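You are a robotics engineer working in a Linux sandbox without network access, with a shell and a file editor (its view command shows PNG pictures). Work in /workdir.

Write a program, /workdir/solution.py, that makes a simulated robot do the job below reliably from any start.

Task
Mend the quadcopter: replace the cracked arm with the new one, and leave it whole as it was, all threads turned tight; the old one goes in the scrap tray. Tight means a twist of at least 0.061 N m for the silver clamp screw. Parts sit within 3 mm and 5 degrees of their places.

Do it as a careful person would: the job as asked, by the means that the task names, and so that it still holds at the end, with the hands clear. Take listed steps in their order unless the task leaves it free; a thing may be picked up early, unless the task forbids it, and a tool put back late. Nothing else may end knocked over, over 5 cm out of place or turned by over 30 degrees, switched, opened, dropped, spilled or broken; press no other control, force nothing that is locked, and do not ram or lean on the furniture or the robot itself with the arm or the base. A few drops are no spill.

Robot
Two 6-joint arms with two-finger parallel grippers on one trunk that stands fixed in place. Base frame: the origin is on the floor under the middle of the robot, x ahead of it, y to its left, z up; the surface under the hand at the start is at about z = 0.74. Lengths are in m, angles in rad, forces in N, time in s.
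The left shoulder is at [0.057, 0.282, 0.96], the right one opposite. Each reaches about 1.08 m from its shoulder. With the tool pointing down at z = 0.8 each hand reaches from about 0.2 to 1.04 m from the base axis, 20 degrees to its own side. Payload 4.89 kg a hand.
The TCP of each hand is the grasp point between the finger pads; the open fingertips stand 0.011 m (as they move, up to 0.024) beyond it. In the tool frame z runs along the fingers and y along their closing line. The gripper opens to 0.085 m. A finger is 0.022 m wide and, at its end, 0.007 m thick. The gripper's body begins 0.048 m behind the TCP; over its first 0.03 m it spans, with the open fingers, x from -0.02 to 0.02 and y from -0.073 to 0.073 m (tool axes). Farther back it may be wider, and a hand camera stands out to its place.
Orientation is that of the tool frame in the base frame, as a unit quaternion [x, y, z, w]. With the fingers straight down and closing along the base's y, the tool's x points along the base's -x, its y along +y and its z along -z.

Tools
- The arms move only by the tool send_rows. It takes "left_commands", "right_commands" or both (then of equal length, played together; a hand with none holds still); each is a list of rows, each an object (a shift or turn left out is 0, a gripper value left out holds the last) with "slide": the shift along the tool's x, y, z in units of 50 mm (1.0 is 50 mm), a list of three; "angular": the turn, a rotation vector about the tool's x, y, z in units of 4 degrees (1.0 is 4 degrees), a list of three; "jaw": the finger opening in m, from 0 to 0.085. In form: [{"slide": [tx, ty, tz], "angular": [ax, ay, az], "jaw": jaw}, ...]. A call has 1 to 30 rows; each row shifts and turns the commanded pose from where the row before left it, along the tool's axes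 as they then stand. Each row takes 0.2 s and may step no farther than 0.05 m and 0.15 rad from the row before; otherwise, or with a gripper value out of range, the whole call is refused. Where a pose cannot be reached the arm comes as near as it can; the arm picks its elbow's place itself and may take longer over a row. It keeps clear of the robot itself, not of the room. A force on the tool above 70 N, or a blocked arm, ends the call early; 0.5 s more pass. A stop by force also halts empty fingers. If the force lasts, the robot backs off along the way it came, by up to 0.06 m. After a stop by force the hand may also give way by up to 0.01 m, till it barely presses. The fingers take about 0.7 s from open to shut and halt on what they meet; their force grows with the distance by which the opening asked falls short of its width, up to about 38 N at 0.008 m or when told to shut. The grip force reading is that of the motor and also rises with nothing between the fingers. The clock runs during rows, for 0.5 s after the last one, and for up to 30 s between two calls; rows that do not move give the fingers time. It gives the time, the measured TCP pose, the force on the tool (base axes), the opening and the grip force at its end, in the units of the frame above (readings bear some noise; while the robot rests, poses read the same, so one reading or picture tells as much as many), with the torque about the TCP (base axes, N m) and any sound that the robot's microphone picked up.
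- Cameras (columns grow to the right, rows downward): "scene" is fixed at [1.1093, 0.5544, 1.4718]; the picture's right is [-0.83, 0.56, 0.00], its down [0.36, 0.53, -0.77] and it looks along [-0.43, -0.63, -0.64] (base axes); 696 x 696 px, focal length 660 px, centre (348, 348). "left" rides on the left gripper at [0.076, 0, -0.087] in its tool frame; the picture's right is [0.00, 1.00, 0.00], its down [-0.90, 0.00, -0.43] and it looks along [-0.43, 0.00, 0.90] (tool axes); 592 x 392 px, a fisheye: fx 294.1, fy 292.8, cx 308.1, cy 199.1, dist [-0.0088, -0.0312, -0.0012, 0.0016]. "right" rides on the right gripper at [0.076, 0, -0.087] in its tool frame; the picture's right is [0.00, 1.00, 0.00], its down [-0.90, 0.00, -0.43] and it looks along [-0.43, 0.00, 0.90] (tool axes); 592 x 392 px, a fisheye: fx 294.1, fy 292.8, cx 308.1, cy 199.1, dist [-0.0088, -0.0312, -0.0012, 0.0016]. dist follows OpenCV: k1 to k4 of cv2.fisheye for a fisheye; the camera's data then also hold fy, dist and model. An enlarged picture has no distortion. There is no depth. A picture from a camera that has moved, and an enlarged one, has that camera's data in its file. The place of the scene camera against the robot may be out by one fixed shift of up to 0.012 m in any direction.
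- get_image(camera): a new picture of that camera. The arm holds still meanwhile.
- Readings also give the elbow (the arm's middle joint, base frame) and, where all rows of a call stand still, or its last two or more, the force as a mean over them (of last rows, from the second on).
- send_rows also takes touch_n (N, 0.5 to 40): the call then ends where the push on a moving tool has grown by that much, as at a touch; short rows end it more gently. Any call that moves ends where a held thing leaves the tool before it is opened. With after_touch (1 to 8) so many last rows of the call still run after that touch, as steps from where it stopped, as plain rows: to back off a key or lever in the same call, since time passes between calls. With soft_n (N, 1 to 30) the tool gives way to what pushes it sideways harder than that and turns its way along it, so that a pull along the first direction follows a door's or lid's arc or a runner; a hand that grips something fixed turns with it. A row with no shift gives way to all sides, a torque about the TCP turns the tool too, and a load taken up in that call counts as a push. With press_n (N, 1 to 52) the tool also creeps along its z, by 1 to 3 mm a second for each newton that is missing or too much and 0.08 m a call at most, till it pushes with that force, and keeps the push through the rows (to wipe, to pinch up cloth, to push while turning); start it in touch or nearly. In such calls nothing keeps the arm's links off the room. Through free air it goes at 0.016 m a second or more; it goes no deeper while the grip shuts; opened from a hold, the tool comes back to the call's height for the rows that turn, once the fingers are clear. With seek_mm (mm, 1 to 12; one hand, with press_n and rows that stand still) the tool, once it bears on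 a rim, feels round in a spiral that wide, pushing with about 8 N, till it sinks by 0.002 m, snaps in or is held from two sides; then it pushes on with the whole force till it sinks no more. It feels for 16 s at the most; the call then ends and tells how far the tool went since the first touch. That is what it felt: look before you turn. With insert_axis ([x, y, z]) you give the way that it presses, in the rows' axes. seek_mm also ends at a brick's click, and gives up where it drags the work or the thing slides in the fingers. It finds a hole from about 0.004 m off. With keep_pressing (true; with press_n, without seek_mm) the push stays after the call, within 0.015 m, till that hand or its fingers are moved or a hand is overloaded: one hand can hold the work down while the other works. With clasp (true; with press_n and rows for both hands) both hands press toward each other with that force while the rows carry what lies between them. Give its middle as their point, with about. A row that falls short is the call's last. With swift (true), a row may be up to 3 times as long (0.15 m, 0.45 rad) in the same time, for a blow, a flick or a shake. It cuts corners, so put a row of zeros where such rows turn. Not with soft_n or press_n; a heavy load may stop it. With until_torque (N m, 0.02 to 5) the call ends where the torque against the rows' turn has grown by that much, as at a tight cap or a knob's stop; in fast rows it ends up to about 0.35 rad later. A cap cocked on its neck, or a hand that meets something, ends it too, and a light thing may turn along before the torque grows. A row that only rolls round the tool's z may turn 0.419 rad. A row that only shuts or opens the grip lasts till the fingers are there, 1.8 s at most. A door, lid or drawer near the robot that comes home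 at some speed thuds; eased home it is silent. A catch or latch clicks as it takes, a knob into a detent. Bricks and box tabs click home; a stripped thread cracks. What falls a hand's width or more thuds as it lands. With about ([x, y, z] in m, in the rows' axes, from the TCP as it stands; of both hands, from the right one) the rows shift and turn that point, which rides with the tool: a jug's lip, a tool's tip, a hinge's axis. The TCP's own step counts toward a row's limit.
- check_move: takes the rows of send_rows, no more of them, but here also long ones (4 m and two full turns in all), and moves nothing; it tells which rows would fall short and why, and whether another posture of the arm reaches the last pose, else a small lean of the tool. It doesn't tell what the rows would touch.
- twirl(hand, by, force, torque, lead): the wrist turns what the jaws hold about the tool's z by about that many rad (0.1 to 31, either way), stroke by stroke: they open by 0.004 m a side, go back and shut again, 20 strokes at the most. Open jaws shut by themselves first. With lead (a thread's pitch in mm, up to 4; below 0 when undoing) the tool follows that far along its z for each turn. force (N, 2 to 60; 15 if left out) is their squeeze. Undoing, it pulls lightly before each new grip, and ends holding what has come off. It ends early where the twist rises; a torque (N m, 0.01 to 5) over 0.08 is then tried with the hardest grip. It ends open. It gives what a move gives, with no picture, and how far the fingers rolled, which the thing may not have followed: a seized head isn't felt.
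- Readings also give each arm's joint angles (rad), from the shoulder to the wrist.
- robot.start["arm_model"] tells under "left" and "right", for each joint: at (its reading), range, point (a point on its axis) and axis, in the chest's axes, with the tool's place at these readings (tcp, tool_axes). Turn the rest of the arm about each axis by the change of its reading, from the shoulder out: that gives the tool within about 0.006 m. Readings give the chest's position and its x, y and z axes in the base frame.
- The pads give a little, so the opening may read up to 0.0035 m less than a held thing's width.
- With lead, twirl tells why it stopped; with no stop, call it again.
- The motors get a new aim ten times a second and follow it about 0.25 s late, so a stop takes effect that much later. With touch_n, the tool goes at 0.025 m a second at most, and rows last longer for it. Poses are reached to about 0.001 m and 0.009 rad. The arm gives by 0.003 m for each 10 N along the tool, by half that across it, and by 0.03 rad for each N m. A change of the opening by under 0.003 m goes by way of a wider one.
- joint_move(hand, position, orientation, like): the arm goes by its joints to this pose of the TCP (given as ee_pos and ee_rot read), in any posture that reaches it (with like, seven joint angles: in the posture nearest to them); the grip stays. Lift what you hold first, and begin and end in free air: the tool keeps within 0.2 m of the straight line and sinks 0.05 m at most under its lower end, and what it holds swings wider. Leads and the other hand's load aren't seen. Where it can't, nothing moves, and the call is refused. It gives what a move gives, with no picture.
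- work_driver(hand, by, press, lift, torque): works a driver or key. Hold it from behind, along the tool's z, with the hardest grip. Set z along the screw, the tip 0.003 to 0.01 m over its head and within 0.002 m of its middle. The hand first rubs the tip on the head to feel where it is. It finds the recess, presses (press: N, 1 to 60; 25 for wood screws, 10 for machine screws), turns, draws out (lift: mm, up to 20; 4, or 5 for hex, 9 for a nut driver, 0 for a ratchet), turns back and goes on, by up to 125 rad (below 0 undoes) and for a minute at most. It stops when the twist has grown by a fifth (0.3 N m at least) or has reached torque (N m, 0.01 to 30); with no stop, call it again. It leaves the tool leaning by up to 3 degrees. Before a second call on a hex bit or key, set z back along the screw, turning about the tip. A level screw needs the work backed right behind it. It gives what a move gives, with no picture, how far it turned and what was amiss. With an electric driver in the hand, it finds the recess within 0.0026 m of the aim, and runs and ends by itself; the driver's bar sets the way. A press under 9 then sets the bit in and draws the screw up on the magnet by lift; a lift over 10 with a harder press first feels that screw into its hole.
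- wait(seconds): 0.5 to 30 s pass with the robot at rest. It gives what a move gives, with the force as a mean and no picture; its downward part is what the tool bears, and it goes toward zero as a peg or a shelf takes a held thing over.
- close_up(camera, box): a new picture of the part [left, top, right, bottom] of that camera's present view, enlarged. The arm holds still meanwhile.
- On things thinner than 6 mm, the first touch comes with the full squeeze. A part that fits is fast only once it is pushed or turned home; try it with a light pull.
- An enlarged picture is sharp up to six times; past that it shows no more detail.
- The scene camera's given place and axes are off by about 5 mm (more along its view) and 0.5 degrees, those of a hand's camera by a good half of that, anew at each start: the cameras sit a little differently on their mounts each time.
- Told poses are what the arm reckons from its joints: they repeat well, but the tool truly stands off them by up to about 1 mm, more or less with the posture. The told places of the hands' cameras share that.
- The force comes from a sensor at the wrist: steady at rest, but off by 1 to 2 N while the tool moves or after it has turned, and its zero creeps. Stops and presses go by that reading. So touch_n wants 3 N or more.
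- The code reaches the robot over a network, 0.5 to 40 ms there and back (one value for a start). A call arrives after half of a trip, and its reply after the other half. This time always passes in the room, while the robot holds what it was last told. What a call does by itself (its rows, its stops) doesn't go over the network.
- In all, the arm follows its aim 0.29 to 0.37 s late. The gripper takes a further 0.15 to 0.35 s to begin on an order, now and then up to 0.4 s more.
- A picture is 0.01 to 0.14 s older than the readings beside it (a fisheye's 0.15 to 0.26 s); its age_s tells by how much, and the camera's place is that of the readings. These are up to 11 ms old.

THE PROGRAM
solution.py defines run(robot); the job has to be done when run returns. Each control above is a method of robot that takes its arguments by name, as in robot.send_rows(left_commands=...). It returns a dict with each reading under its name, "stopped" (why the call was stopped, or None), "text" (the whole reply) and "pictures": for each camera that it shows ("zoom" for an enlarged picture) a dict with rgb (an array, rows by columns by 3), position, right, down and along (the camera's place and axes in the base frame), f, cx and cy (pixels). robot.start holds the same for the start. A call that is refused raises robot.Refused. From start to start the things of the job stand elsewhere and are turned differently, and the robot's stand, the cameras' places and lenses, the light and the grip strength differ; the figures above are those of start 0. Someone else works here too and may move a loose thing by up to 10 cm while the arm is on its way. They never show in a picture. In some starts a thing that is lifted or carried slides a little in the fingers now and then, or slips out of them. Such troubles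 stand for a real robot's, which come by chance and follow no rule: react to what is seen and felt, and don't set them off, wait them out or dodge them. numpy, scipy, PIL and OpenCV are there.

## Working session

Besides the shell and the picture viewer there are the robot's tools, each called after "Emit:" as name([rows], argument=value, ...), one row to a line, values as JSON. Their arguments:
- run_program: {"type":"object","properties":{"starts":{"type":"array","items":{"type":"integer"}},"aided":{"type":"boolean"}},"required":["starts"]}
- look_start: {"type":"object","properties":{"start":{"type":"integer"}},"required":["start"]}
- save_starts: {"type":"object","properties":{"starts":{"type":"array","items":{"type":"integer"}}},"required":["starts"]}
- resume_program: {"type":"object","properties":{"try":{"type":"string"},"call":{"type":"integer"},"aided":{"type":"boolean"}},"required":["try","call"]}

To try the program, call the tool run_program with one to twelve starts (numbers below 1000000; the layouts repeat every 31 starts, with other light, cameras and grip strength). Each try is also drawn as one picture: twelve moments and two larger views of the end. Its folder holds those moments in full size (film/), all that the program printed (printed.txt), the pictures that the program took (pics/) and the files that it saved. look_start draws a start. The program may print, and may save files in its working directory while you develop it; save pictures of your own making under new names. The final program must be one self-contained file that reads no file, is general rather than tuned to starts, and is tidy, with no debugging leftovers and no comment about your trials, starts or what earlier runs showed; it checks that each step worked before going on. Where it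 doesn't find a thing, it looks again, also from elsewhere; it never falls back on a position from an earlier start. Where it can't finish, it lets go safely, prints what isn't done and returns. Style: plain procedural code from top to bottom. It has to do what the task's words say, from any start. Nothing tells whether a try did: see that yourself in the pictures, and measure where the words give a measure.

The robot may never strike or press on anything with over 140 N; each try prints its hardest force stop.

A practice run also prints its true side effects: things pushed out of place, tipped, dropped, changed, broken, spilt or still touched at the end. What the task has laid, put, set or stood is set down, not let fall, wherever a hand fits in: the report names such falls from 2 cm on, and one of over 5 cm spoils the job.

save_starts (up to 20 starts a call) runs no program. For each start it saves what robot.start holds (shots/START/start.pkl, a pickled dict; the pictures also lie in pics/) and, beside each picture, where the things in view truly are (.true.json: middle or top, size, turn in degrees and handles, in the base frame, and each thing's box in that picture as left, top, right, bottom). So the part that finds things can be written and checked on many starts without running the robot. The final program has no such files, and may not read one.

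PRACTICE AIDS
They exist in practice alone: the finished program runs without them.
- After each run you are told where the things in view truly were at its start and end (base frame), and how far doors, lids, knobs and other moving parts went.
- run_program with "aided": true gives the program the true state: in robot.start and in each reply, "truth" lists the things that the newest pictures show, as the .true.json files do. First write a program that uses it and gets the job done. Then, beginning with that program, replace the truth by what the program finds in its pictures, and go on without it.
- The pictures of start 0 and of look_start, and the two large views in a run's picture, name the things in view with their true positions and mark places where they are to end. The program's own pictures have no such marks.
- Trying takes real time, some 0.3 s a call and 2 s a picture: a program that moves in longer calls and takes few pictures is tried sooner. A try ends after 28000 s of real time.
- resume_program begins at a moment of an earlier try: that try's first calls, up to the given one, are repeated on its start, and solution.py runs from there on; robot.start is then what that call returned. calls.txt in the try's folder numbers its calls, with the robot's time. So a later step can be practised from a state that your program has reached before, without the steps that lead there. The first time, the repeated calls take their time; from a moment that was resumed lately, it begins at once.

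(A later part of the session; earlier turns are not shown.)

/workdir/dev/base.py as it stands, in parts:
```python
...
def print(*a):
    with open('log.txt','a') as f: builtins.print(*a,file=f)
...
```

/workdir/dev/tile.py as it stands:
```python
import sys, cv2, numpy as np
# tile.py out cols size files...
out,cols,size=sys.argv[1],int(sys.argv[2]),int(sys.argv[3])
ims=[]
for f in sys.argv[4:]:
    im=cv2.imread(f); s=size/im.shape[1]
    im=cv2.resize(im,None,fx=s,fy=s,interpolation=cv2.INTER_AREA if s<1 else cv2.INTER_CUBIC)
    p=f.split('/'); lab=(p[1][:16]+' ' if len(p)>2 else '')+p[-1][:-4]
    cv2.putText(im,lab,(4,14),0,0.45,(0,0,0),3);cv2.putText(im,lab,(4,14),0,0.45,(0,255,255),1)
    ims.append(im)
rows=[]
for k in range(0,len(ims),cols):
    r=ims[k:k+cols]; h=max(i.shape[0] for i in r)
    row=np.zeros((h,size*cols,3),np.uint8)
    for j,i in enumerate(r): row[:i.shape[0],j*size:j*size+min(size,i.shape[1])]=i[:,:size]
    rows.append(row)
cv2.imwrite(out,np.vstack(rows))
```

Emit:
run_program(starts=[4,17,1,5], aided=true)

```text
start 4: the program ran to its end; ended at 207 s after 253 calls; force stops 0; side effects: none; picture: runs/009_start4/film.png
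truly, at the start (base frame, m): new arm middle [0.684, -0.041, 0.761], turned 3.0 degrees; red arm clamp middle [0.859, 0.09, 0.769], turned 180.0 degrees; silver clamp screw middle [0.872, 0.09, 0.766], turned -135.0 degrees; silver clamp screw middle [0.846, 0.09, 0.766], turned -135.0 degrees; cracked arm middle [0.818, 0.09, 0.772], turned 180.0 degrees; scrap tray top [0.776, -0.145, 0.744], turned -139.0 degrees; scrap tray middle [0.776, -0.145, 0.755], turned -139.0 degrees; long-range quadcopter middle [0.928, 0.09, 0.778], turned -135.0 degrees
truly, at the end (base frame, m): new arm middle [0.684, -0.041, 0.761], turned 3.0 degrees; red arm clamp middle [0.859, 0.09, 0.769], turned 180.0 degrees; silver clamp screw middle [0.872, 0.09, 0.766], turned -135.0 degrees; silver clamp screw middle [0.846, 0.09, 0.766], turned -155.0 degrees; cracked arm middle [0.818, 0.09, 0.772], turned 180.0 degrees; scrap tray top [0.776, -0.145, 0.744], turned -139.0 degrees; long-range quadcopter middle [0.928, 0.09, 0.778], turned -135.0 degrees; scrap tray middle [0.776, -0.145, 0.755], turned -139.0 degrees; yellow hex driver middle [1.081, 0.227, 0.815], turned -135.0 degrees; leaflet middle [1.097, -0.134, 0.873], turned -133.0 degrees

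start 17: the program ran to its end; ended at 259 s after 253 calls; force stops 0; side effects: none; picture: runs/009_start17/film.png
truly, at the start (base frame, m): new arm middle [0.698, -0.036, 0.761], turned -27.0 degrees; red arm clamp middle [0.895, 0.125, 0.769], turned 180.0 degrees; silver clamp screw middle [0.908, 0.125, 0.766], turned -135.0 degrees; silver clamp screw middle [0.882, 0.125, 0.766], turned -135.0 degrees; cracked arm middle [0.854, 0.125, 0.772], turned 180.0 degrees; scrap tray top [0.844, -0.123, 0.744], turned -135.0 degrees; scrap tray middle [0.844, -0.123, 0.755], turned -135.0 degrees
truly, at the end (base frame, m): new arm middle [0.698, -0.036, 0.761], turned -27.0 degrees; red arm clamp middle [0.894, 0.125, 0.769], turned 180.0 degrees; silver clamp screw middle [0.907, 0.125, 0.766], turned -135.0 degrees; silver clamp screw middle [0.881, 0.125, 0.766], turned -158.0 degrees; cracked arm middle [0.853, 0.125, 0.772], turned -180.0 degrees; scrap tray top [0.844, -0.123, 0.744], turned -135.0 degrees; long-range quadcopter middle [0.963, 0.125, 0.778], turned -135.0 degrees; scrap tray middle [0.844, -0.123, 0.755], turned -135.0 degrees; yellow hex driver middle [1.116, 0.263, 0.815], turned -135.0 degrees; leaflet middle [1.11, -0.093, 0.873], turned -135.0 degrees

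start 1: the program ran to its end; ended at 208 s after 253 calls; force stops 0; side effects: none; picture: runs/009_start1/film.png
truly, at the start (base frame, m): new arm middle [0.668, -0.058, 0.761], turned 40.0 degrees; red arm clamp middle [0.859, 0.09, 0.769], turned 180.0 degrees; cracked arm middle [0.818, 0.09, 0.772], turned 180.0 degrees; scrap tray top [0.805, -0.21, 0.744], turned 163.0 degrees; scrap tray middle [0.805, -0.21, 0.755], turned 163.0 degrees
truly, at the end (base frame, m): new arm middle [0.668, -0.058, 0.761], turned 40.0 degrees; red arm clamp middle [0.859, 0.09, 0.769], turned 179.0 degrees; silver clamp screw middle [0.872, 0.09, 0.766], turned -135.0 degrees; silver clamp screw middle [0.846, 0.09, 0.766], turned -153.0 degrees; cracked arm middle [0.818, 0.091, 0.772], turned 179.0 degrees; scrap tray top [0.805, -0.21, 0.744], turned 163.0 degrees; long-range quadcopter middle [0.928, 0.09, 0.778], turned -136.0 degrees; yellow hex driver middle [1.081, 0.227, 0.815], turned -135.0 degrees; scrap tray middle [0.805, -0.21, 0.755], turned 163.0 degrees; leaflet middle [1.142, -0.074, 0.873], turned -135.0 degrees

start 5: the program ran to its end; ended at 209 s after 253 calls; force stops 0; side effects: none; picture: runs/009_start5/film.png
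truly, at the start (base frame, m): new arm middle [0.638, -0.054, 0.761], turned -176.0 degrees; red arm clamp middle [0.859, 0.019, 0.769], turned 180.0 degrees; silver clamp screw middle [0.872, 0.019, 0.766], turned -135.0 degrees; silver clamp screw middle [0.846, 0.019, 0.766], turned -135.0 degrees; cracked arm middle [0.818, 0.019, 0.772], turned 180.0 degrees; scrap tray top [0.771, -0.216, 0.744], turned -151.0 degrees; scrap tray middle [0.771, -0.216, 0.755], turned -151.0 degrees
truly, at the end (base frame, m): new arm middle [0.638, -0.054, 0.761], turned -176.0 degrees; red arm clamp middle [0.859, 0.02, 0.769], turned 179.0 degrees; silver clamp screw middle [0.872, 0.019, 0.766], turned -136.0 degrees; silver clamp screw middle [0.846, 0.02, 0.766], turned -153.0 degrees; cracked arm middle [0.818, 0.02, 0.772], turned 179.0 degrees; scrap tray top [0.771, -0.216, 0.744], turned -151.0 degrees; long-range quadcopter middle [0.928, 0.019, 0.778], turned -136.0 degrees; scrap tray middle [0.771, -0.216, 0.755], turned -151.0 degrees; yellow hex driver middle [1.08, 0.157, 0.815], turned -135.0 degrees; leaflet middle [1.133, -0.148, 0.873], turned -131.0 degrees
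```

```bash
cd /workdir; python3 -c "import matplotlib" ; cat > dev/tq.py <<'E'
import pickle,numpy as np,cv2
im=np.full((900,1400,3),255,np.uint8)
for k,s in enumerate((4,17,1,5)):
    D=pickle.load(open(f'runs/009_start{s}/D.pkl','rb'))
    print(s,'g',D[0]['g'],[(d['tag'],d['yaw'],round(d['j'],2),bool(d['stop'])) for d in D if d['tag'] not in('undo','slow','ref')], D[-1]['stop'])
    ox,oy=(k%2)*700+20,(k//2)*450+225
    for t in np.arange(-0.15,0.16,0.05): cv2.line(im,(ox,int(oy-t*1400)),(ox+660,int(oy-t*1400)),(200,200,200) if abs(t)>0.01 else (0,0,0))
    E=[d for d in D if d['tag'] in('shut','undo','slow')]
    for i,d in enumerate(E):
        x=ox+i*9
        for T in d['T']: cv2.circle(im,(x,int(oy-T*1400)),2,(0,0,255),-1)
        if d['yaw']==d['yaw']: cv2.circle(im,(x,int(oy-(-(d['yaw']+135+180)%360-180)*3.5)),2,(255,0,0),-1)
        cv2.circle(im,(x,int(oy+200-(d['w']-0.007)*5e4)),2,(0,160,0),-1)
    cv2.putText(im,f'{s} red:Tz grid .05; blue: screw cw, grid 20deg; green w',(ox,oy-210),0,0.5,(0,0,0))
cv2.imwrite('dev/t.png',im)
E
python3 dev/tq.py; tail -4 runs/009_start4/log.txt
```

```text
4 g 20.2 [('shut', -135.0, 0.99, False), ('fast0.05', -154.0, -1.0, False), ('fast0.15', -156.0, -0.99, False), ('fast0.41', -157.0, -0.99, False), ('until0.06', -157.0, 0.06, True), ('until0.08', -157.0, 0.05, True), ('until0.1', -158.0, -0.6, False), ('until0.12', -159.0, -0.6, False), ('until0.14', -160.0, -0.6, False), ('until0.17', -160.0, -0.6, False), ('until0.2', -161.0, -0.6, False), ('twirl', -155.0, -0.98, True)] the twist at the wrist rose to the torque asked for
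17 g 20.4 [('shut', -135.0, 0.99, False), ('fast0.05', -153.0, -0.99, False), ('fast0.15', -155.0, -0.99, False), ('fast0.41', -156.0, -0.99, False), ('until0.06', -156.0, 0.05, True), ('until0.08', -156.0, 0.04, True), ('until0.1', -157.0, -0.01, True), ('until0.12', -158.0, -0.6, False), ('until0.14', -159.0, -0.6, False), ('until0.17', -160.0, -0.6, False), ('until0.2', -160.0, -0.6, False), ('twirl', -158.0, 0.15, False)] None
1 g 31.1 [('shut', -135.0, 0.99, False), ('fast0.05', -166.0, -1.0, False), ('fast0.15', -168.0, -1.0, False), ('fast0.41', -170.0, -1.0, False), ('until0.06', -170.0, 0.59, True), ('until0.08', -170.0, 0.58, True), ('until0.1', -171.0, -0.29, True), ('until0.12', -171.0, -0.21, True), ('until0.14', -173.0, -0.6, False), ('until0.17', -174.0, -0.6, False), ('until0.2', -175.0, -0.6, False), ('twirl', -153.0, 0.2, True)] the twist at the wrist rose to the torque asked for
5 g 36.7 [('shut', -135.0, 1.0, False), ('fast0.05', -170.0, -0.99, False), ('fast0.15', -172.0, -1.0, False), ('fast0.41', -175.0, -1.0, False), ('until0.06', -175.0, 0.6, True), ('until0.08', -175.0, 0.6, True), ('until0.1', -175.0, 0.52, True), ('until0.12', -176.0, -0.19, True), ('until0.14', -176.0, -0.21, True), ('until0.17', -177.0, -0.25, True), ('until0.2', -179.0, -0.59, False), ('twirl', -153.0, 0.29, True)] the twist at the wrist rose to the torque asked for
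chest axes: [[1.0, 0.0, 0.0], [0.0, 1.0, 0.0], [0.0, 0.0, 1.0]]
fingers rolled: 1.798
strokes: 3
stopped: the twist at the wrist rose to the torque asked forTraceback (most recent call last):
  File "<string>", line 1, in <module>
    import matplotlib
ModuleNotFoundError: No module named 'matplotlib'
```

View /workdir/dev/t.png

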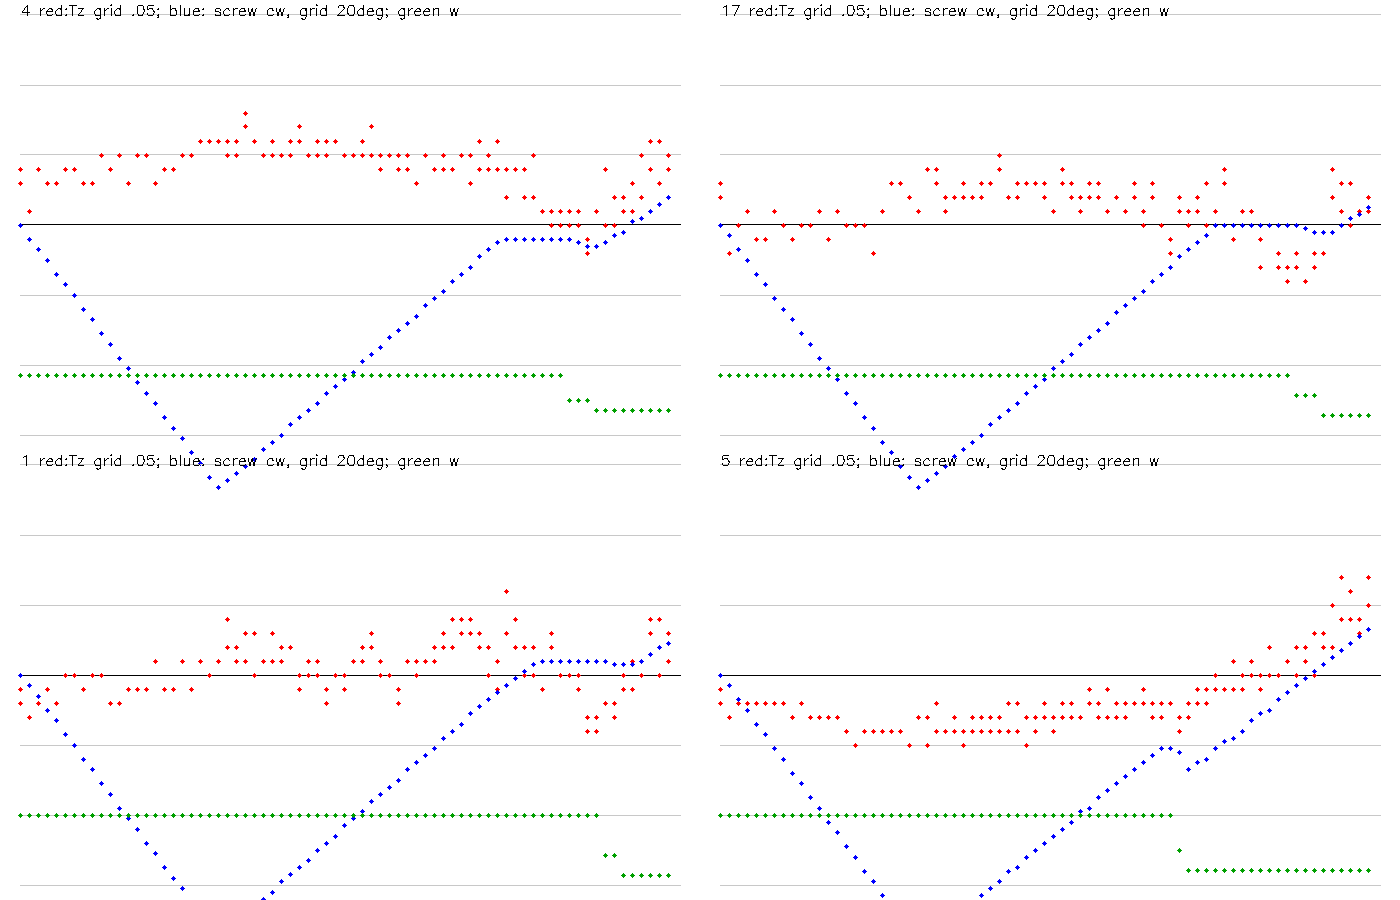

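```bash
cd /workdir; R=runs/008_start; sed -n '/^99 /,/^120 /p;/^97 /,/^100 /p' ${R}1/log.txt | head -3 | cut -c1-250;  sed -n '/^100 /,/^121 /p' ${R}1/log.txt | sed 's/cra\[[^ ]* //' | cut -c1-190 | grep -v tight | head -20; python3 dev/tile.py dev/t.png 6 300 ${R}1/k01[0-9]_pre.png ${R}1/k101*.png ${R}1/k104*.png ${R}1/k106_pre.png ${R}1/k11[0-9]_pre.png ${R}4/k106_pre.png; for s in 0 1 2 4 5 13 22 26; do grep -E "^(100|105|107) " ${R}$s/log.txt | sed 's/deg \[[^]]*\]//' | cut -c1-100 | awk '{printf "%s | ", $0}'; echo; done
```

```text
97 jaw err [-0.7  0.2  0. ] deg [-0.   0.2 -0. ] t 164.3 p [0.8533, 0.1462, 0.774] F [0.2, 0.1, 0.9] Tz 0.01 w 0.016 g 30.6 j6 -2.971 
98 rows err [-0.2  0.1 -0.4] deg [-0.   0.2 -0. ] t 167.8 p [0.8588, 0.0901, 0.8056] F [0.2, 1.6, 0.5] Tz 0.01 w 0.016 g 30.5 j6 -2.906 
   TRUTH new[0.818,0.09,0.772]/-180/0 red[0.859,0.091,0.783]/180/0 sil[0.872,0.09,0.78]/59/0 sil[0.846,0.091,0.78]/59/0 cra[0.799,-0.207,0.765]/-14/6 lon[0.928,0.09,0.778]/-136/0
100 move err [-0.2 -0.1  8.6] deg [-0.   0.2 -0. ] t 170.1 p [0.8588, 0.0899, 0.7946] F [-0.4, -1.1, -0.9] Tz -0.04 w 0.016 g 31.3 j6 -2.906 ['stopped in row 9 (left hand): the force on the 
   TRUTH new[0.818,0.09,0.772]/-180/0 red[0.859,0.091,0.772]/180/0 sil[0.872,0.09,0.77]/59/0 sil[0.846,0.091,0.77]/59/0 lon[0.928,0.09,0.778]/-136/0
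102 jaw err [-0.2 -0.1  0.2] deg [-0.   0.2 -0. ] t 171.4 p [0.8588, 0.0899, 0.7948] F [-0.2, -1.4, -0.5] Tz -0.04 w 0.0257 g 0.0 j6 -2.906 
103 move err [-0.3 -0.  -0.6] deg [-0.   0.1 -0. ] t 172.8 p [0.8587, 0.09, 0.8244] F [0.2, -1.2, -0.5] Tz -0.01 w 0.0257 g 0.1 j6 -2.906 
   TRUTH new[0.818,0.09,0.772]/-180/0 red[0.859,0.09,0.77]/179/0 sil[0.872,0.09,0.77]/59/0 sil[0.846,0.091,0.77]/59/0 lon[0.928,0.09,0.778]/-136/0
105 rows err [-0.8  0.1 -1. ] deg [-0.1  0.1 -0.1] t 177.5 p [0.8712, 0.0901, 0.8025] F [-7.3, 3.7, -12.3] Tz 0.03 w 0.0137 g 0.1 j6 2.848 
   TRUTH new[0.818,0.09,0.772]/-180/0 red[0.859,0.09,0.77]/179/0 sil[0.872,0.09,0.77]/59/0 sil[0.846,0.091,0.77]/59/0 lon[0.928,0.09,0.778]/-136/0
107 jaw err [-0.9 -0.4  0.6] deg [-0.1  0.1 -0.1] t 179.0 p [0.8711, 0.0896, 0.8041] F [-7.7, 3.1, -11.3] Tz 0.03 w 0.007 g 30.2 j6 2.848 
108 drive err [-0.1  0.5  2.4] deg [-0.2 -0.2 99.5] t 181.6 p [0.8719, 0.0905, 0.8052] F [4.9, -4.1, 10.9] Tz 0.02 w 0.0 g 21.0 j6 -0.265 ['stopped in row 11 (left hand): the held thing left
   TRUTH new[0.819,0.09,0.772]/180/0 red[0.859,0.09,0.769]/180/0 sil[0.873,0.09,0.769]/-105/0 sil[0.847,0.09,0.77]/60/0 lon[0.929,0.09,0.778]/-135/0
110 still err [-0.1  0.5  2.4] deg [ 0.2 -0.2  1.7] t 182.6 p [0.8719, 0.0905, 0.8052] F [4.2, -4.0, 10.6] Tz -0.01 w 0.0 g 21.1 j6 -0.237 
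   TRUTH new[0.819,0.09,0.772]/180/0 red[0.859,0.09,0.769]/180/0 sil[0.873,0.09,0.769]/-105/0 sil[0.847,0.09,0.77]/60/0 lon[0.929,0.09,0.778]/-135/0
   TRUTH new[0.819,0.09,0.772]/180/0 red[0.859,0.09,0.769]/180/0 sil[0.873,0.09,0.769]/-106/0 sil[0.847,0.09,0.77]/60/0 lon[0.929,0.09,0.778]/-135/0
115 rows err [0.  0.8 1.5] deg [ 0.  -0.3  1.7] t 186.7 p [0.872, 0.0908, 0.8265] F [4.8, -3.0, 7.3] Tz -0.07 w 0.014 g 0.1 j6 -0.297 
116 rows err [-0.2  0.1  1.5] deg [ 0.2 -0.1  1.5] t 189.9 p [0.8458, 0.0901, 0.805] F [-0.5, -0.1, 0.1] Tz 0.0 w 0.014 g 0.1 j6 2.876 
   TRUTH new[0.818,0.089,0.772]/180/0 red[0.859,0.089,0.77]/-180/0 sil[0.872,0.089,0.769]/-105/0 sil[0.846,0.088,0.77]/61/0 lon[0.928,0.089,0.778]/-134/0
118 jaw err [-0.3 -0.1  1.8] deg [ 0.1 -0.   1.5] t 191.4 p [0.8457, 0.0899, 0.8053] F [-0.1, -0.7, 1.1] Tz -0.02 w 0.0 g 21.7 j6 2.876 
119 drive err [0.1 0.1 2.3] deg [   0.5   -0.3 -149.5] t 193.0 p [0.8461, 0.0901, 0.8051] F [1.6, -1.3, 4.9] Tz 0.04 w 0.0 g 21.1 j6 1.672 ['stopped in row 6 (left hand): the held thing left
   TRUTH new[0.819,0.09,0.772]/-179/0 red[0.86,0.09,0.769]/-179/0 sil[0.873,0.09,0.769]/-106/0 sil[0.847,0.09,0.769]/-3/0 lon[0.929,0.09,0.778]/-135/0
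121 still err [0.  0.1 2.2] deg [-0.1 -0.4  1.9] t 194.1 p [0.846, 0.0901, 0.805] F [0.9, -0.1, 4.7] Tz 0.01 w 0.0 g 21.5 j6 1.705 
100 move err [-0.6 -0.1  6.2]  t 170.6 p [0.8234, 0.0539, 0.7922] F [0.4, -0.3, -0.2] Tz 0.01 w 0.01 | 105 rows err [-0.9 -0.6 -0.2]  t 178.0 p [0.8361, 0.0534, 0.8033] F [-0.1, 2.5, 4.5] Tz -0.04 w 0.01 | 107 jaw err [-0.6 -0.1 -0.1]  t 179.5 p [0.8364, 0.0539, 0.8034] F [1.7, 4.4, 5.2] Tz -0.04 w 0.0072 | 
100 move err [-0.2 -0.1  8.6]  t 170.1 p [0.8588, 0.0899, 0.7946] F [-0.4, -1.1, -0.9] Tz -0.04 w 0. | 105 rows err [-0.8  0.1 -1. ]  t 177.5 p [0.8712, 0.0901, 0.8025] F [-7.3, 3.7, -12.3] Tz 0.03 w 0.0 | 107 jaw err [-0.9 -0.4  0.6]  t 179.0 p [0.8711, 0.0896, 0.8041] F [-7.7, 3.1, -11.3] Tz 0.03 w 0.00 | 
100 move err [0.6 0.1 6. ]  t 171.1 p [0.8596, 0.0901, 0.792] F [0.1, 0.3, 0.6] Tz 0.0 w 0.0161 g 44 | 105 rows err [-0.1  0.1 -0.7]  t 179.1 p [0.8719, 0.0901, 0.8028] F [0.6, 7.0, -9.2] Tz -0.47 w 0.01 | 107 jaw err [ 0.   0.1 -0.6]  t 180.7 p [0.872, 0.0901, 0.8029] F [0.5, 6.7, -8.9] Tz -0.47 w 0.0072 | 
100 move err [ 0.3 -0.4  6.5]  t 167.2 p [0.8593, 0.0896, 0.7925] F [0.3, -0.2, 0.4] Tz -0.01 w 0.01 | 105 rows err [ 0.3 -0.2 -0.7]  t 174.5 p [0.8723, 0.0898, 0.8028] F [4.3, 0.3, 8.6] Tz 0.15 w 0.0135 | 107 jaw err [ 0.4 -0.1 -0.3]  t 175.7 p [0.8724, 0.0899, 0.8032] F [4.9, 0.7, 9.3] Tz 0.13 w 0.0073  | 
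100 move err [ 0.1 -0.2  5.7]  t 165.9 p [0.8591, 0.0188, 0.7917] F [0.4, 0.6, 0.7] Tz -0.01 w 0.016 | 105 rows err [-0.1 -0.3 -0.3]  t 173.2 p [0.8719, 0.0187, 0.8032] F [-1.9, -3.1, 2.4] Tz -0.09 w 0.0 | 107 jaw err [-0.1 -0.3 -0.3]  t 174.6 p [0.8719, 0.0187, 0.8032] F [-1.6, -3.1, 2.4] Tz -0.09 w 0.00 | 
100 move err [ 0.2  0.4 10.8]  t 163.6 p [0.7892, 0.0194, 0.7968] F [-0.7, 0.2, 0.1] Tz 0.01 w 0.016 | 105 rows err [0.7 0.1 0.2]  t 170.6 p [0.8027, 0.0191, 0.8037] F [8.4, -8.0, -2.1] Tz -0.03 w 0.0137 | 107 jaw err [ 0.6 -0.2  0.5]  t 171.9 p [0.8026, 0.0188, 0.804] F [8.0, -9.5, -1.7] Tz -0.05 w 0.007 | 
100 move err [-0.2 -0.2  6. ]  t 165.6 p [0.6439, 0.0709, 0.792] F [0.1, -0.2, 0.4] Tz 0.0 w 0.016 g | 105 rows err [-0.1  0.1  0. ]  t 172.7 p [0.6531, 0.0803, 0.8035] F [1.8, -10.8, 7.5] Tz 0.25 w 0.01 | 107 jaw err [-0.1  0.1  0. ]  t 173.9 p [0.6531, 0.0803, 0.8035] F [1.6, -10.3, 8.1] Tz 0.11 w 0.007 | 
100 move err [-0.4  0.7  6. ]  t 169.7 p [0.8946, 0.1257, 0.792] F [0.8, -1.1, 0.2] Tz -0.03 w 0.015 | 105 rows err [-0.2  0.8 -0.7]  t 177.7 p [0.9078, 0.1258, 0.8028] F [0.3, 1.7, -2.5] Tz 0.04 w 0.013 | 107 jaw err [-0.3  0.7 -0.5]  t 179.1 p [0.9077, 0.1257, 0.803] F [-1.0, 0.6, -2.7] Tz 0.06 w 0.0073 | 
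```

View /workdir/dev/t.png

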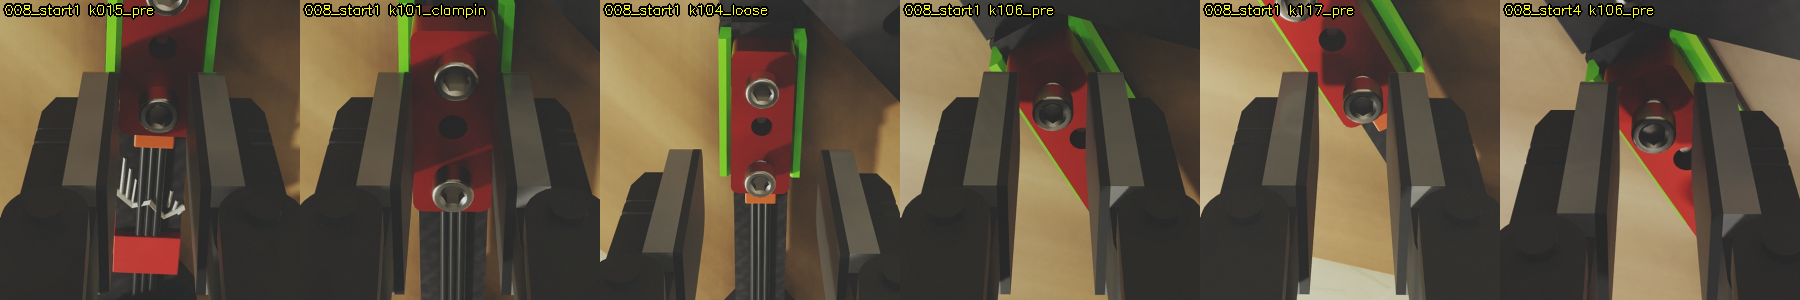

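```bash
cd /workdir; ls; ls dev runs; cat dev/base.py
```

```text
dev
pics
runs
shots
solution.py
start0
dev:
base.py
ov0.png
ov1.png
ov2.png
ov3.png
ov4.png
ov5.png
overview.py
t.png
t2.png
tile.py
tq.py

runs:
003_start10
004_start10
005_start10
006_start10
007_start10
007_start3
007_start6
008_start0
008_start1
008_start11
008_start12
008_start13
008_start17
008_start2
008_start22
008_start26
008_start4
008_start5
008_start9
009_start1
009_start17
009_start4
009_start5
import numpy as np, cv2, pickle
from scipy.spatial.transform import Rotation as Rot
S={'cmd':{}}
Z=np.array([0,0,1.])
FLIP=np.diag([-1.,1,-1])
def frame(yaw,lean=(0,0,0)):
    return (Rot.from_rotvec(lean)*Rot.from_euler('z',yaw)).as_matrix()@FLIP
def pose(h):
    r=S['last']; return np.array(r[h+'_ee_pos']),Rot.from_quat(r[h+'_ee_rot']).as_matrix()
def azim(h,p):
    sg=1 if h=='left' else -1
    d=np.array(p[:2])-[0.06,0.42*sg]
    return np.arctan2(d[1],d[0])+sg*np.arcsin(0.1333/np.linalg.norm(d))
def wrap(a): return (a+np.pi)%(2*np.pi)-np.pi
def sync(h):
    p,R=pose(h); z=-R[:,2]; ax=np.cross(Z,z); n=np.linalg.norm(ax)
    lean=ax/n*np.arcsin(n) if n>1e-9 else np.zeros(3)
    M=Rot.from_rotvec(-lean).as_matrix()@R@FLIP
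    a=azim(h,p); yaw=a+wrap(np.arctan2(M[1,0],M[0,0])-a)
    S['cmd'][h]=(p,yaw,lean)
def init(robot):
    S['robot']=robot;S['last']=robot.start
    if 'left_ee_pos' not in robot.start: call('wait',seconds=0.5)
    for h in ('left','right'): sync(h)
def call(name,**k):
    r=getattr(S['robot'],name)(**k)
    S['n']=S.get('n',0)+1
    if 'left_ee_pos' in r: S['last']=r
    if name in('twirl','joint_move'): sync(k['hand'])
    return r
def leg(h,p=None,yaw=None,lean=None,step=0.045,jaw=None,turn=None):
    p0,y0,l0=S['cmd'][h]
    p=p0 if p is None else np.array(p,float); yaw=y0 if yaw is None else yaw; lean=l0 if lean is None else np.array(lean,float)
    dl=np.linalg.norm(lean-l0)
    if turn is None: turn=0.41 if dl<1e-9 and (S.get('mix') or np.linalg.norm(p-p0)<1e-9) else 0.145
    n=int(max(1,np.ceil(np.linalg.norm(p-p0)/step),np.ceil((abs(yaw-y0)+dl)/turn)))
    out=[];R=frame(y0,l0)
    for i in range(1,n+1):
        Q=frame(y0+(yaw-y0)*i/n,l0+(lean-l0)*i/n)
        row={'slide':np.round(R.T@(p-p0)/n/0.05,7).tolist(),'angular':np.round(Rot.from_matrix(R.T@Q).as_rotvec()/np.radians(4),7).tolist()}
        if jaw is not None: row['jaw']=jaw
        out.append(row);R=Q
    S['cmd'][h]=(p,yaw,lean)
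    return out
def send(h,rows,tag='rows',**k):
    for i in range(0,len(rows),30):
        r=call('send_rows',**{h+'_commands':rows[i:i+30]},**k)
        if r['stopped']: break
    q,Q=pose(h);p,y,l=S['cmd'][h]
    brief(f'{tag} err {np.round((q-p)*1e3,1)} deg {np.round(np.degrees(Rot.from_matrix(Q@frame(y,l).T).as_rotvec()),1)}',r,h)
    if r['stopped'] or 'press_n' in k:
        sync(h); q,y2,_=S['cmd'][h]; S['cmd'][h]=(np.array([p[0],p[1],q[2]]) if np.linalg.norm((q-p)[:2])<0.001 else q,y2 if abs(y2-y)>0.01 else y,l)
    return r
def move(h,p=None,yaw=None,lean=None,step=0.045,jaw=None,turn=None,**k):
    return send(h,leg(h,p,yaw,lean,step,jaw,turn),'move',**k)
def brief(tag,r,h='left'):
    extra=[l[:90] for l in r['text'].split('\n') if not l.startswith(('left','right','chest','clock'))]
    print(S['n'],tag,'t',r['clock'],'p',r[h+'_ee_pos'],'F',r[h+'_ft_force'],'Tz',r[h+'_ft_torque'][2],'w',r[h+'_width'],'g',r[h+'_finger_force'],'j6',r[h+'_joint angles'][-1],extra or '')
def still(h,n=1,**k): return send(h,[{'slide':[0,0,0]}]*n,'still',**k)
def jaw(h,w): return send(h,[{'jaw':w}],'jaw')
def show(r):
    print('   TRUTH',' '.join(f"{t['name'][:3]}{t['centre']}/{t['yaw']:.0f}/{t['tilt']}" for t in r.get('truth',[]) if 'centre' in t and any(n in t['name'] for n in ('clamp','arm','quad'))).replace(', ',','))
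def pix(h,P):
    p,R=pose(h); v=R.T@(np.array(P)-p)-[0.076,0,-0.087]
    c=np.array([v[1],v@[-0.902,0,-0.431],v@[-0.431,0,0.902]]); r=np.hypot(c[0],c[1]); th=np.arctan2(r,c[2])
    return np.array([305,198])+294*th*c[:2]/max(r,1e-9),np.linalg.norm(v)
def zoom(h,name,P=None,size=0.07,t=True):
    if P is None: box=[248,190,368,310]
    else:
        c,d=pix(h,P); a=min(195,294*size/2/d); c=np.clip(c,a,np.array([592,392])-a); box=[int(c[0]-a),int(c[1]-a),int(c[0]-a)+int(2*a),int(c[1]-a)+int(2*a)]
    r=call('close_up',camera=h,box=box)
    keep(h,name,r,'zoom')
    if t: show(r)
    return r
def wide(h,name):
    r=call('get_image',camera=h); keep(h,name,r,h); return r
def keep(h,name,r,k):
    pic=dict(r['pictures'][k]); pic['tcp']=pose(h)[0];pic['R']=pose(h)[1];pic['truth']=r.get('truth');pic['w']=S['last'][h+'_width']
    pickle.dump(pic,open(f"k{S['n']:03d}_{name}.pkl",'wb')); cv2.imwrite(f"k{S['n']:03d}_{name}.png",pic['rgb'][:,:,::-1])
def thing(r,name):
    return [t for t in r['truth'] if t['name']==name and 'centre' in t]
import builtins
def print(*a):
    with open('log.txt','a') as f: builtins.print(*a,file=f)
def slack(h,p,lean=(0,0,0)):
    sg=1 if h=='left' else -1
    up=Rot.from_rotvec(lean).apply(Z); w=np.array(p)+0.242*up
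    a=azim(h,w); n=np.array([-np.sin(a),np.cos(a),0]); e=np.cross(n,up); e/=np.linalg.norm(e)
    q=w-0.0997*e+sg*0.1333*n-[0.06,0.42*sg,0.96]
    return 0.8172-np.linalg.norm(q)
def lean_for(h,p,m=0.012):
    a=azim(h,p)
    for d in range(0,45):
        l=-np.radians(d)*np.array([-np.sin(a),np.cos(a),0])
        if slack(h,p,l)>m: break
    return l
```

```bash
cd /workdir; sed -n '/^def run/,$p' runs/008_start0/solution.py; ls runs/008_start0; cat dev/tile.py
```

```text
def run(robot):
    init(robot); h='left'
    t=thing(robot.start,'red arm clamp')[0]; c=np.array(t['centre']); c[2]=0.78; a=np.radians(t['yaw']); u=np.array([np.cos(a),np.sin(a),0]); v=np.cross(Z,u)
    y0=wrap(a+np.pi); y1=y0-np.pi
    move('right',[0.35,-0.55,1.05])
    move(h,c+Z*0.15,y0,(0,0,0),jaw=0.06); r=wide(h,'over')
    move(h,c+Z*0.11,y0); r=zoom(h,'cal',c)
    q=[np.array(x['centre']) for x in thing(r,'silver clamp screw')]+[np.array(x['centre']) for x in thing(r,'red arm clamp')]+[np.array(x['centre'])+u*0.069 for x in thing(r,'long-range quadcopter')]
    c=np.mean(q,0); c[2]=0.78; print('c',c)
    for z,dy in ((0.045,0),(0.045,-90),(0.045,-180),(0.11,-180)):
        move(h,c+Z*z,y0+np.radians(dy)); zoom(h,'cal',c,t=False)
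    for k in (1,-1):
        s=c+u*0.013*k; mid=azim(h,s)
        send(h,leg(h,s+Z*0.04,jaw=0.014)+leg(h,None,mid-2.85)+leg(h,s+Z*0.020,step=0.007)); zoom(h,'pre')
        for i in range(5):
            z=0.020+0.00072*(i+1)
            send(h,[{'jaw':0.0}]+leg(h,None,mid)+leg(h,s+Z*z)+leg(h,None,mid+2.85),'undo')
            if i<4: send(h,[{'jaw':0.013}]+leg(h,None,mid-2.85),'back')
        move(h,s+Z*(z+0.004),step=0.002); zoom(h,'pulled')
        send(h,leg(h,s+Z*(z+0.001))+[{'jaw':0.014}]+leg(h,s+Z*0.04))
    send(h,leg(h,c+Z*0.04,jaw=0.026)+leg(h,None,y1)); zoom(h,'loose',c)
    move(h,c+Z*0.012,step=0.007); jaw(h,0.0); zoom(h,'clamp')
    move(h,c+Z*0.020,step=0.002); zoom(h,'lift')
    move(h,c+Z*0.04,step=0.005); zoom(h,'lifted')
    park=c+u*0.006-v*0.055
    send(h,leg(h,park+Z*0.04,step=0.015)+leg(h,park+Z*0.008,step=0.01))
    move(h,park-Z*0.01,step=0.002,touch_n=3); zoom(h,'parked')
    jaw(h,0.026)
    g=c+u*0.043
    send(h,leg(h,park+Z*0.04,step=0.015)+leg(h,g+Z*0.04)); zoom(h,'oldarm',c-Z*0.016)
    move(h,g-Z*0.002,step=0.01); jaw(h,0.0); zoom(h,'oldgrip',c-Z*0.016)
    send(h,leg(h,g+Z*0.014,step=0.003)+leg(h,g+Z*0.09,step=0.015)); zoom(h,'oldlift',c+Z*0.076,0.08)
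    r=call('get_image',camera='scene'); keep(h,'scene',r,'scene')
    t=(thing(r,'scrap tray')+thing(robot.start,'scrap tray'))[0]; T=np.array(t['centre']); 
    mid=azim(h,T); ty=min((mid+wrap(np.radians(t['yaw'])+k*np.pi-mid) for k in (0,1)),key=lambda y:abs(y-y1)+9*(abs(y-mid)>2.8))
    T[2]=0.87; l=lean_for(h,T); print('lean',np.degrees(np.linalg.norm(l)))
    move(h,T,ty,l); r=wide(h,'tray'); show(r)
    t=(thing(r,'scrap tray')+[t])[0]; T=np.array(t['centre']); T[2]=0.83; l=lean_for(h,T); ty+=wrap(2*(np.radians(t['yaw'])-ty))/2
    move(h,T,ty,l); T[2]=0.79; move(h,T,step=0.015); T[2]=0.765; move(h,T,step=0.003,touch_n=3); show(wide(h,'intray'))
    jaw(h,0.03); T[2]=0.87; move(h,T,step=0.02); show(wide(h,'left'))
    N=np.array(thing(robot.start,'new arm')[0]['centre'])
    move(h,N+Z*0.16,None,(0,0,0),jaw=0.06); r=wide(h,'newwide')
    for k in range(2):
        t=thing(r,'new arm')[0]; N=np.array(t['centre']); mid=azim(h,N); ny=mid+np.clip(wrap(np.radians(t['yaw'])-mid),-3,3); b=np.radians(t['yaw'])
        l=-np.radians(t['tilt'])*np.array([-np.sin(b),np.cos(b),0]); A=(Rot.from_rotvec(l)*Rot.from_euler('z',b)).as_matrix()
        H=N-A@[0.041,0,0.008]; G=H+A@[0.043,0,0.016]
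        if k==0: send(h,leg(h,None,ny)+leg(h,G+A[:,2]*0.10+A[:,1]*0.05,None,l))
        else: move(h,G+A[:,2]*0.06,ny,l,jaw=0.032)
        r=zoom(h,'new',N,0.17)
    move(h,G+A[:,2]*0.012,step=0.012); r=move(h,G,step=0.003,touch_n=3)
    jaw(h,0.0); zoom(h,'newgrip',H,0.08)
    P=np.array([G[0],G[1],0.86]); send(h,leg(h,G+Z*0.02,step=0.005)+leg(h,P,None,(0,0,0),step=0.02))
    def hole(): 
        p,R=pose(h); return p+R@[0.043,0,0.016]
    zoom(h,'newheld',hole(),0.08)
    send(h,leg(h,None,y1,turn=0.3)+leg(h,g+Z*0.08,step=0.03)+leg(h,g+Z*0.03+v*0.03,step=0.02)); zoom(h,'seat',c-Z*0.016)
    move(h,g+Z*0.02,step=0.01); r=zoom(h,'newheld',hole(),0.08)
    t=thing(r,'new arm')[0]; e=c+u*0.041-np.array(t['centre']); e[2]=0; e=u*(e@u); print('inhand',e)
    if np.linalg.norm(e)>0.02: return
    move(h,g+e+Z*0.016); move(h,g+e-Z*0.006,step=0.002,touch_n=4); zoom(h,'newin',hole(),0.08)
    jaw(h,0.026); move(h,g+Z*0.04,step=0.015); zoom(h,'seated',c-Z*0.016)
    move(h,park+Z*0.04); r=zoom(h,'parked',park-Z*0.02)
    t=thing(r,'red arm clamp')[0]; park[:2]=t['centre'][:2]
    move(h,park-Z*0.006,step=0.01); jaw(h,0.0)
    send(h,leg(h,park+Z*0.01,step=0.004)+leg(h,park+Z*0.035,step=0.01)+leg(h,c+Z*0.035,step=0.015)+leg(h,c+Z*0.026,step=0.005)); zoom(h,'clampheld')
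    move(h,c+Z*0.006,step=0.002,touch_n=4); zoom(h,'clampin')
    jaw(h,0.026); move(h,c+Z*0.045,step=0.01); r=zoom(h,'loose',c)
    for k in (-1,1):
        s=c+u*0.013*k; mid=azim(h,s); z=0.0235
        send(h,leg(h,s+Z*0.045,jaw=0.014)+leg(h,None,mid+2.85)+leg(h,s+Z*z,step=0.007)); zoom(h,'pre')
        for i in range(8):
            z=max(0.020,z-0.00072)
            jaw(h,0.0)
            r=send(h,leg(h,s+Z*z)+leg(h,None,mid-2.0),'drive',until_torque=0.05); zoom(h,'drive')
            if r['stopped']: break
            send(h,[{'jaw':0.013}]+leg(h,None,mid+2.85),'back')
        sync(h); S['cmd'][h]=(s+Z*z,S['cmd'][h][1],np.zeros(3))
        still(h,2)
        for d in (0.03,0.03,0.05,0.05,0.1,0.1,0.2,0.3) if k==1 else (0.03,0.03):
            send(h,leg(h,None,S['cmd'][h][1]-d,turn=0.05)+[{'slide':[0,0,0]}]*2,'tight'); zoom(h,'tight')
        send(h,[{'jaw':0.014}]+leg(h,s+Z*0.045))
    move(h,c+Z*0.1,jaw=0.05); zoom(h,'end',c)
calls.txt
film
film.png
k003_over.pkl
k003_over.png
k005_cal.pkl
k005_cal.png
k007_cal.pkl
k007_cal.png
k009_cal.pkl
k009_cal.png
k011_cal.pkl
k011_cal.png
k013_cal.pkl
k013_cal.png
k015_pre.pkl
k015_pre.png
k026_pulled.pkl
k026_pulled.png
k029_pre.pkl
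k029_pre.png
k040_pulled.pkl
k040_pulled.png
k043_loose.pkl
k043_loose.png
k046_clamp.pkl
k046_clamp.png
k048_lift.pkl
k048_lift.png
k050_lifted.pkl
k050_lifted.png
k053_parked.pkl
k053_parked.png
k056_oldarm.pkl
k056_oldarm.png
k059_oldgrip.pkl
k059_oldgrip.png
k061_oldlift.pkl
k061_oldlift.png
k062_scene.pkl
k062_scene.png
k064_tray.pkl
k064_tray.png
k068_intray.pkl
k068_intray.png
k071_left.pkl
k071_left.png
k073_newwide.pkl
k073_newwide.png
k075_new.pkl
k075_new.png
k077_new.pkl
k077_new.png
k081_newgrip.pkl
k081_newgrip.png
k083_newheld.pkl
k083_newheld.png
k085_seat.pkl
k085_seat.png
k087_newheld.pkl
k087_newheld.png
k090_newin.pkl
k090_newin.png
k093_seated.pkl
k093_seated.png
k095_parked.pkl
k095_parked.png
k099_clampheld.pkl
k099_clampheld.png
k101_clampin.pkl
k101_clampin.png
k104_loose.pkl
k104_loose.png
k106_pre.pkl
k106_pre.png
k109_drive.pkl
k109_drive.png
k113_drive.pkl
k113_drive.png
k116_tight.pkl
k116_tight.png
k118_tight.pkl
k118_tight.png
k121_pre.pkl
k121_pre.png
k124_drive.pkl
k124_drive.png
k127_tight.pkl
k127_tight.png
k129_tight.pkl
k129_tight.png
k131_tight.pkl
k131_tight.png
k133_tight.pkl
k133_tight.png
k135_tight.pkl
k135_tight.png
k137_tight.pkl
k137_tight.png
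k139_tight.pkl
k139_tight.png
k141_tight.pkl
k141_tight.png
k144_end.pkl
k144_end.png
log.txt
pics
printed.txt
solution.py
import sys, cv2, numpy as np
# tile.py out cols size files...
out,cols,size=sys.argv[1],int(sys.argv[2]),int(sys.argv[3])
ims=[]
for f in sys.argv[4:]:
    im=cv2.imread(f); s=size/im.shape[1]
    im=cv2.resize(im,None,fx=s,fy=s,interpolation=cv2.INTER_AREA if s<1 else cv2.INTER_CUBIC)
    p=f.split('/'); lab=(p[1][:16]+' ' if len(p)>2 else '')+p[-1][:-4]
    cv2.putText(im,lab,(4,14),0,0.45,(0,0,0),3);cv2.putText(im,lab,(4,14),0,0.45,(0,255,255),1)
    ims.append(im)
rows=[]
for k in range(0,len(ims),cols):
    r=ims[k:k+cols]; h=max(i.shape[0] for i in r)
    row=np.zeros((h,size*cols,3),np.uint8)
    for j,i in enumerate(r): row[:i.shape[0],j*size:j*size+min(size,i.shape[1])]=i[:,:size]
    rows.append(row)
cv2.imwrite(out,np.vstack(rows))
```

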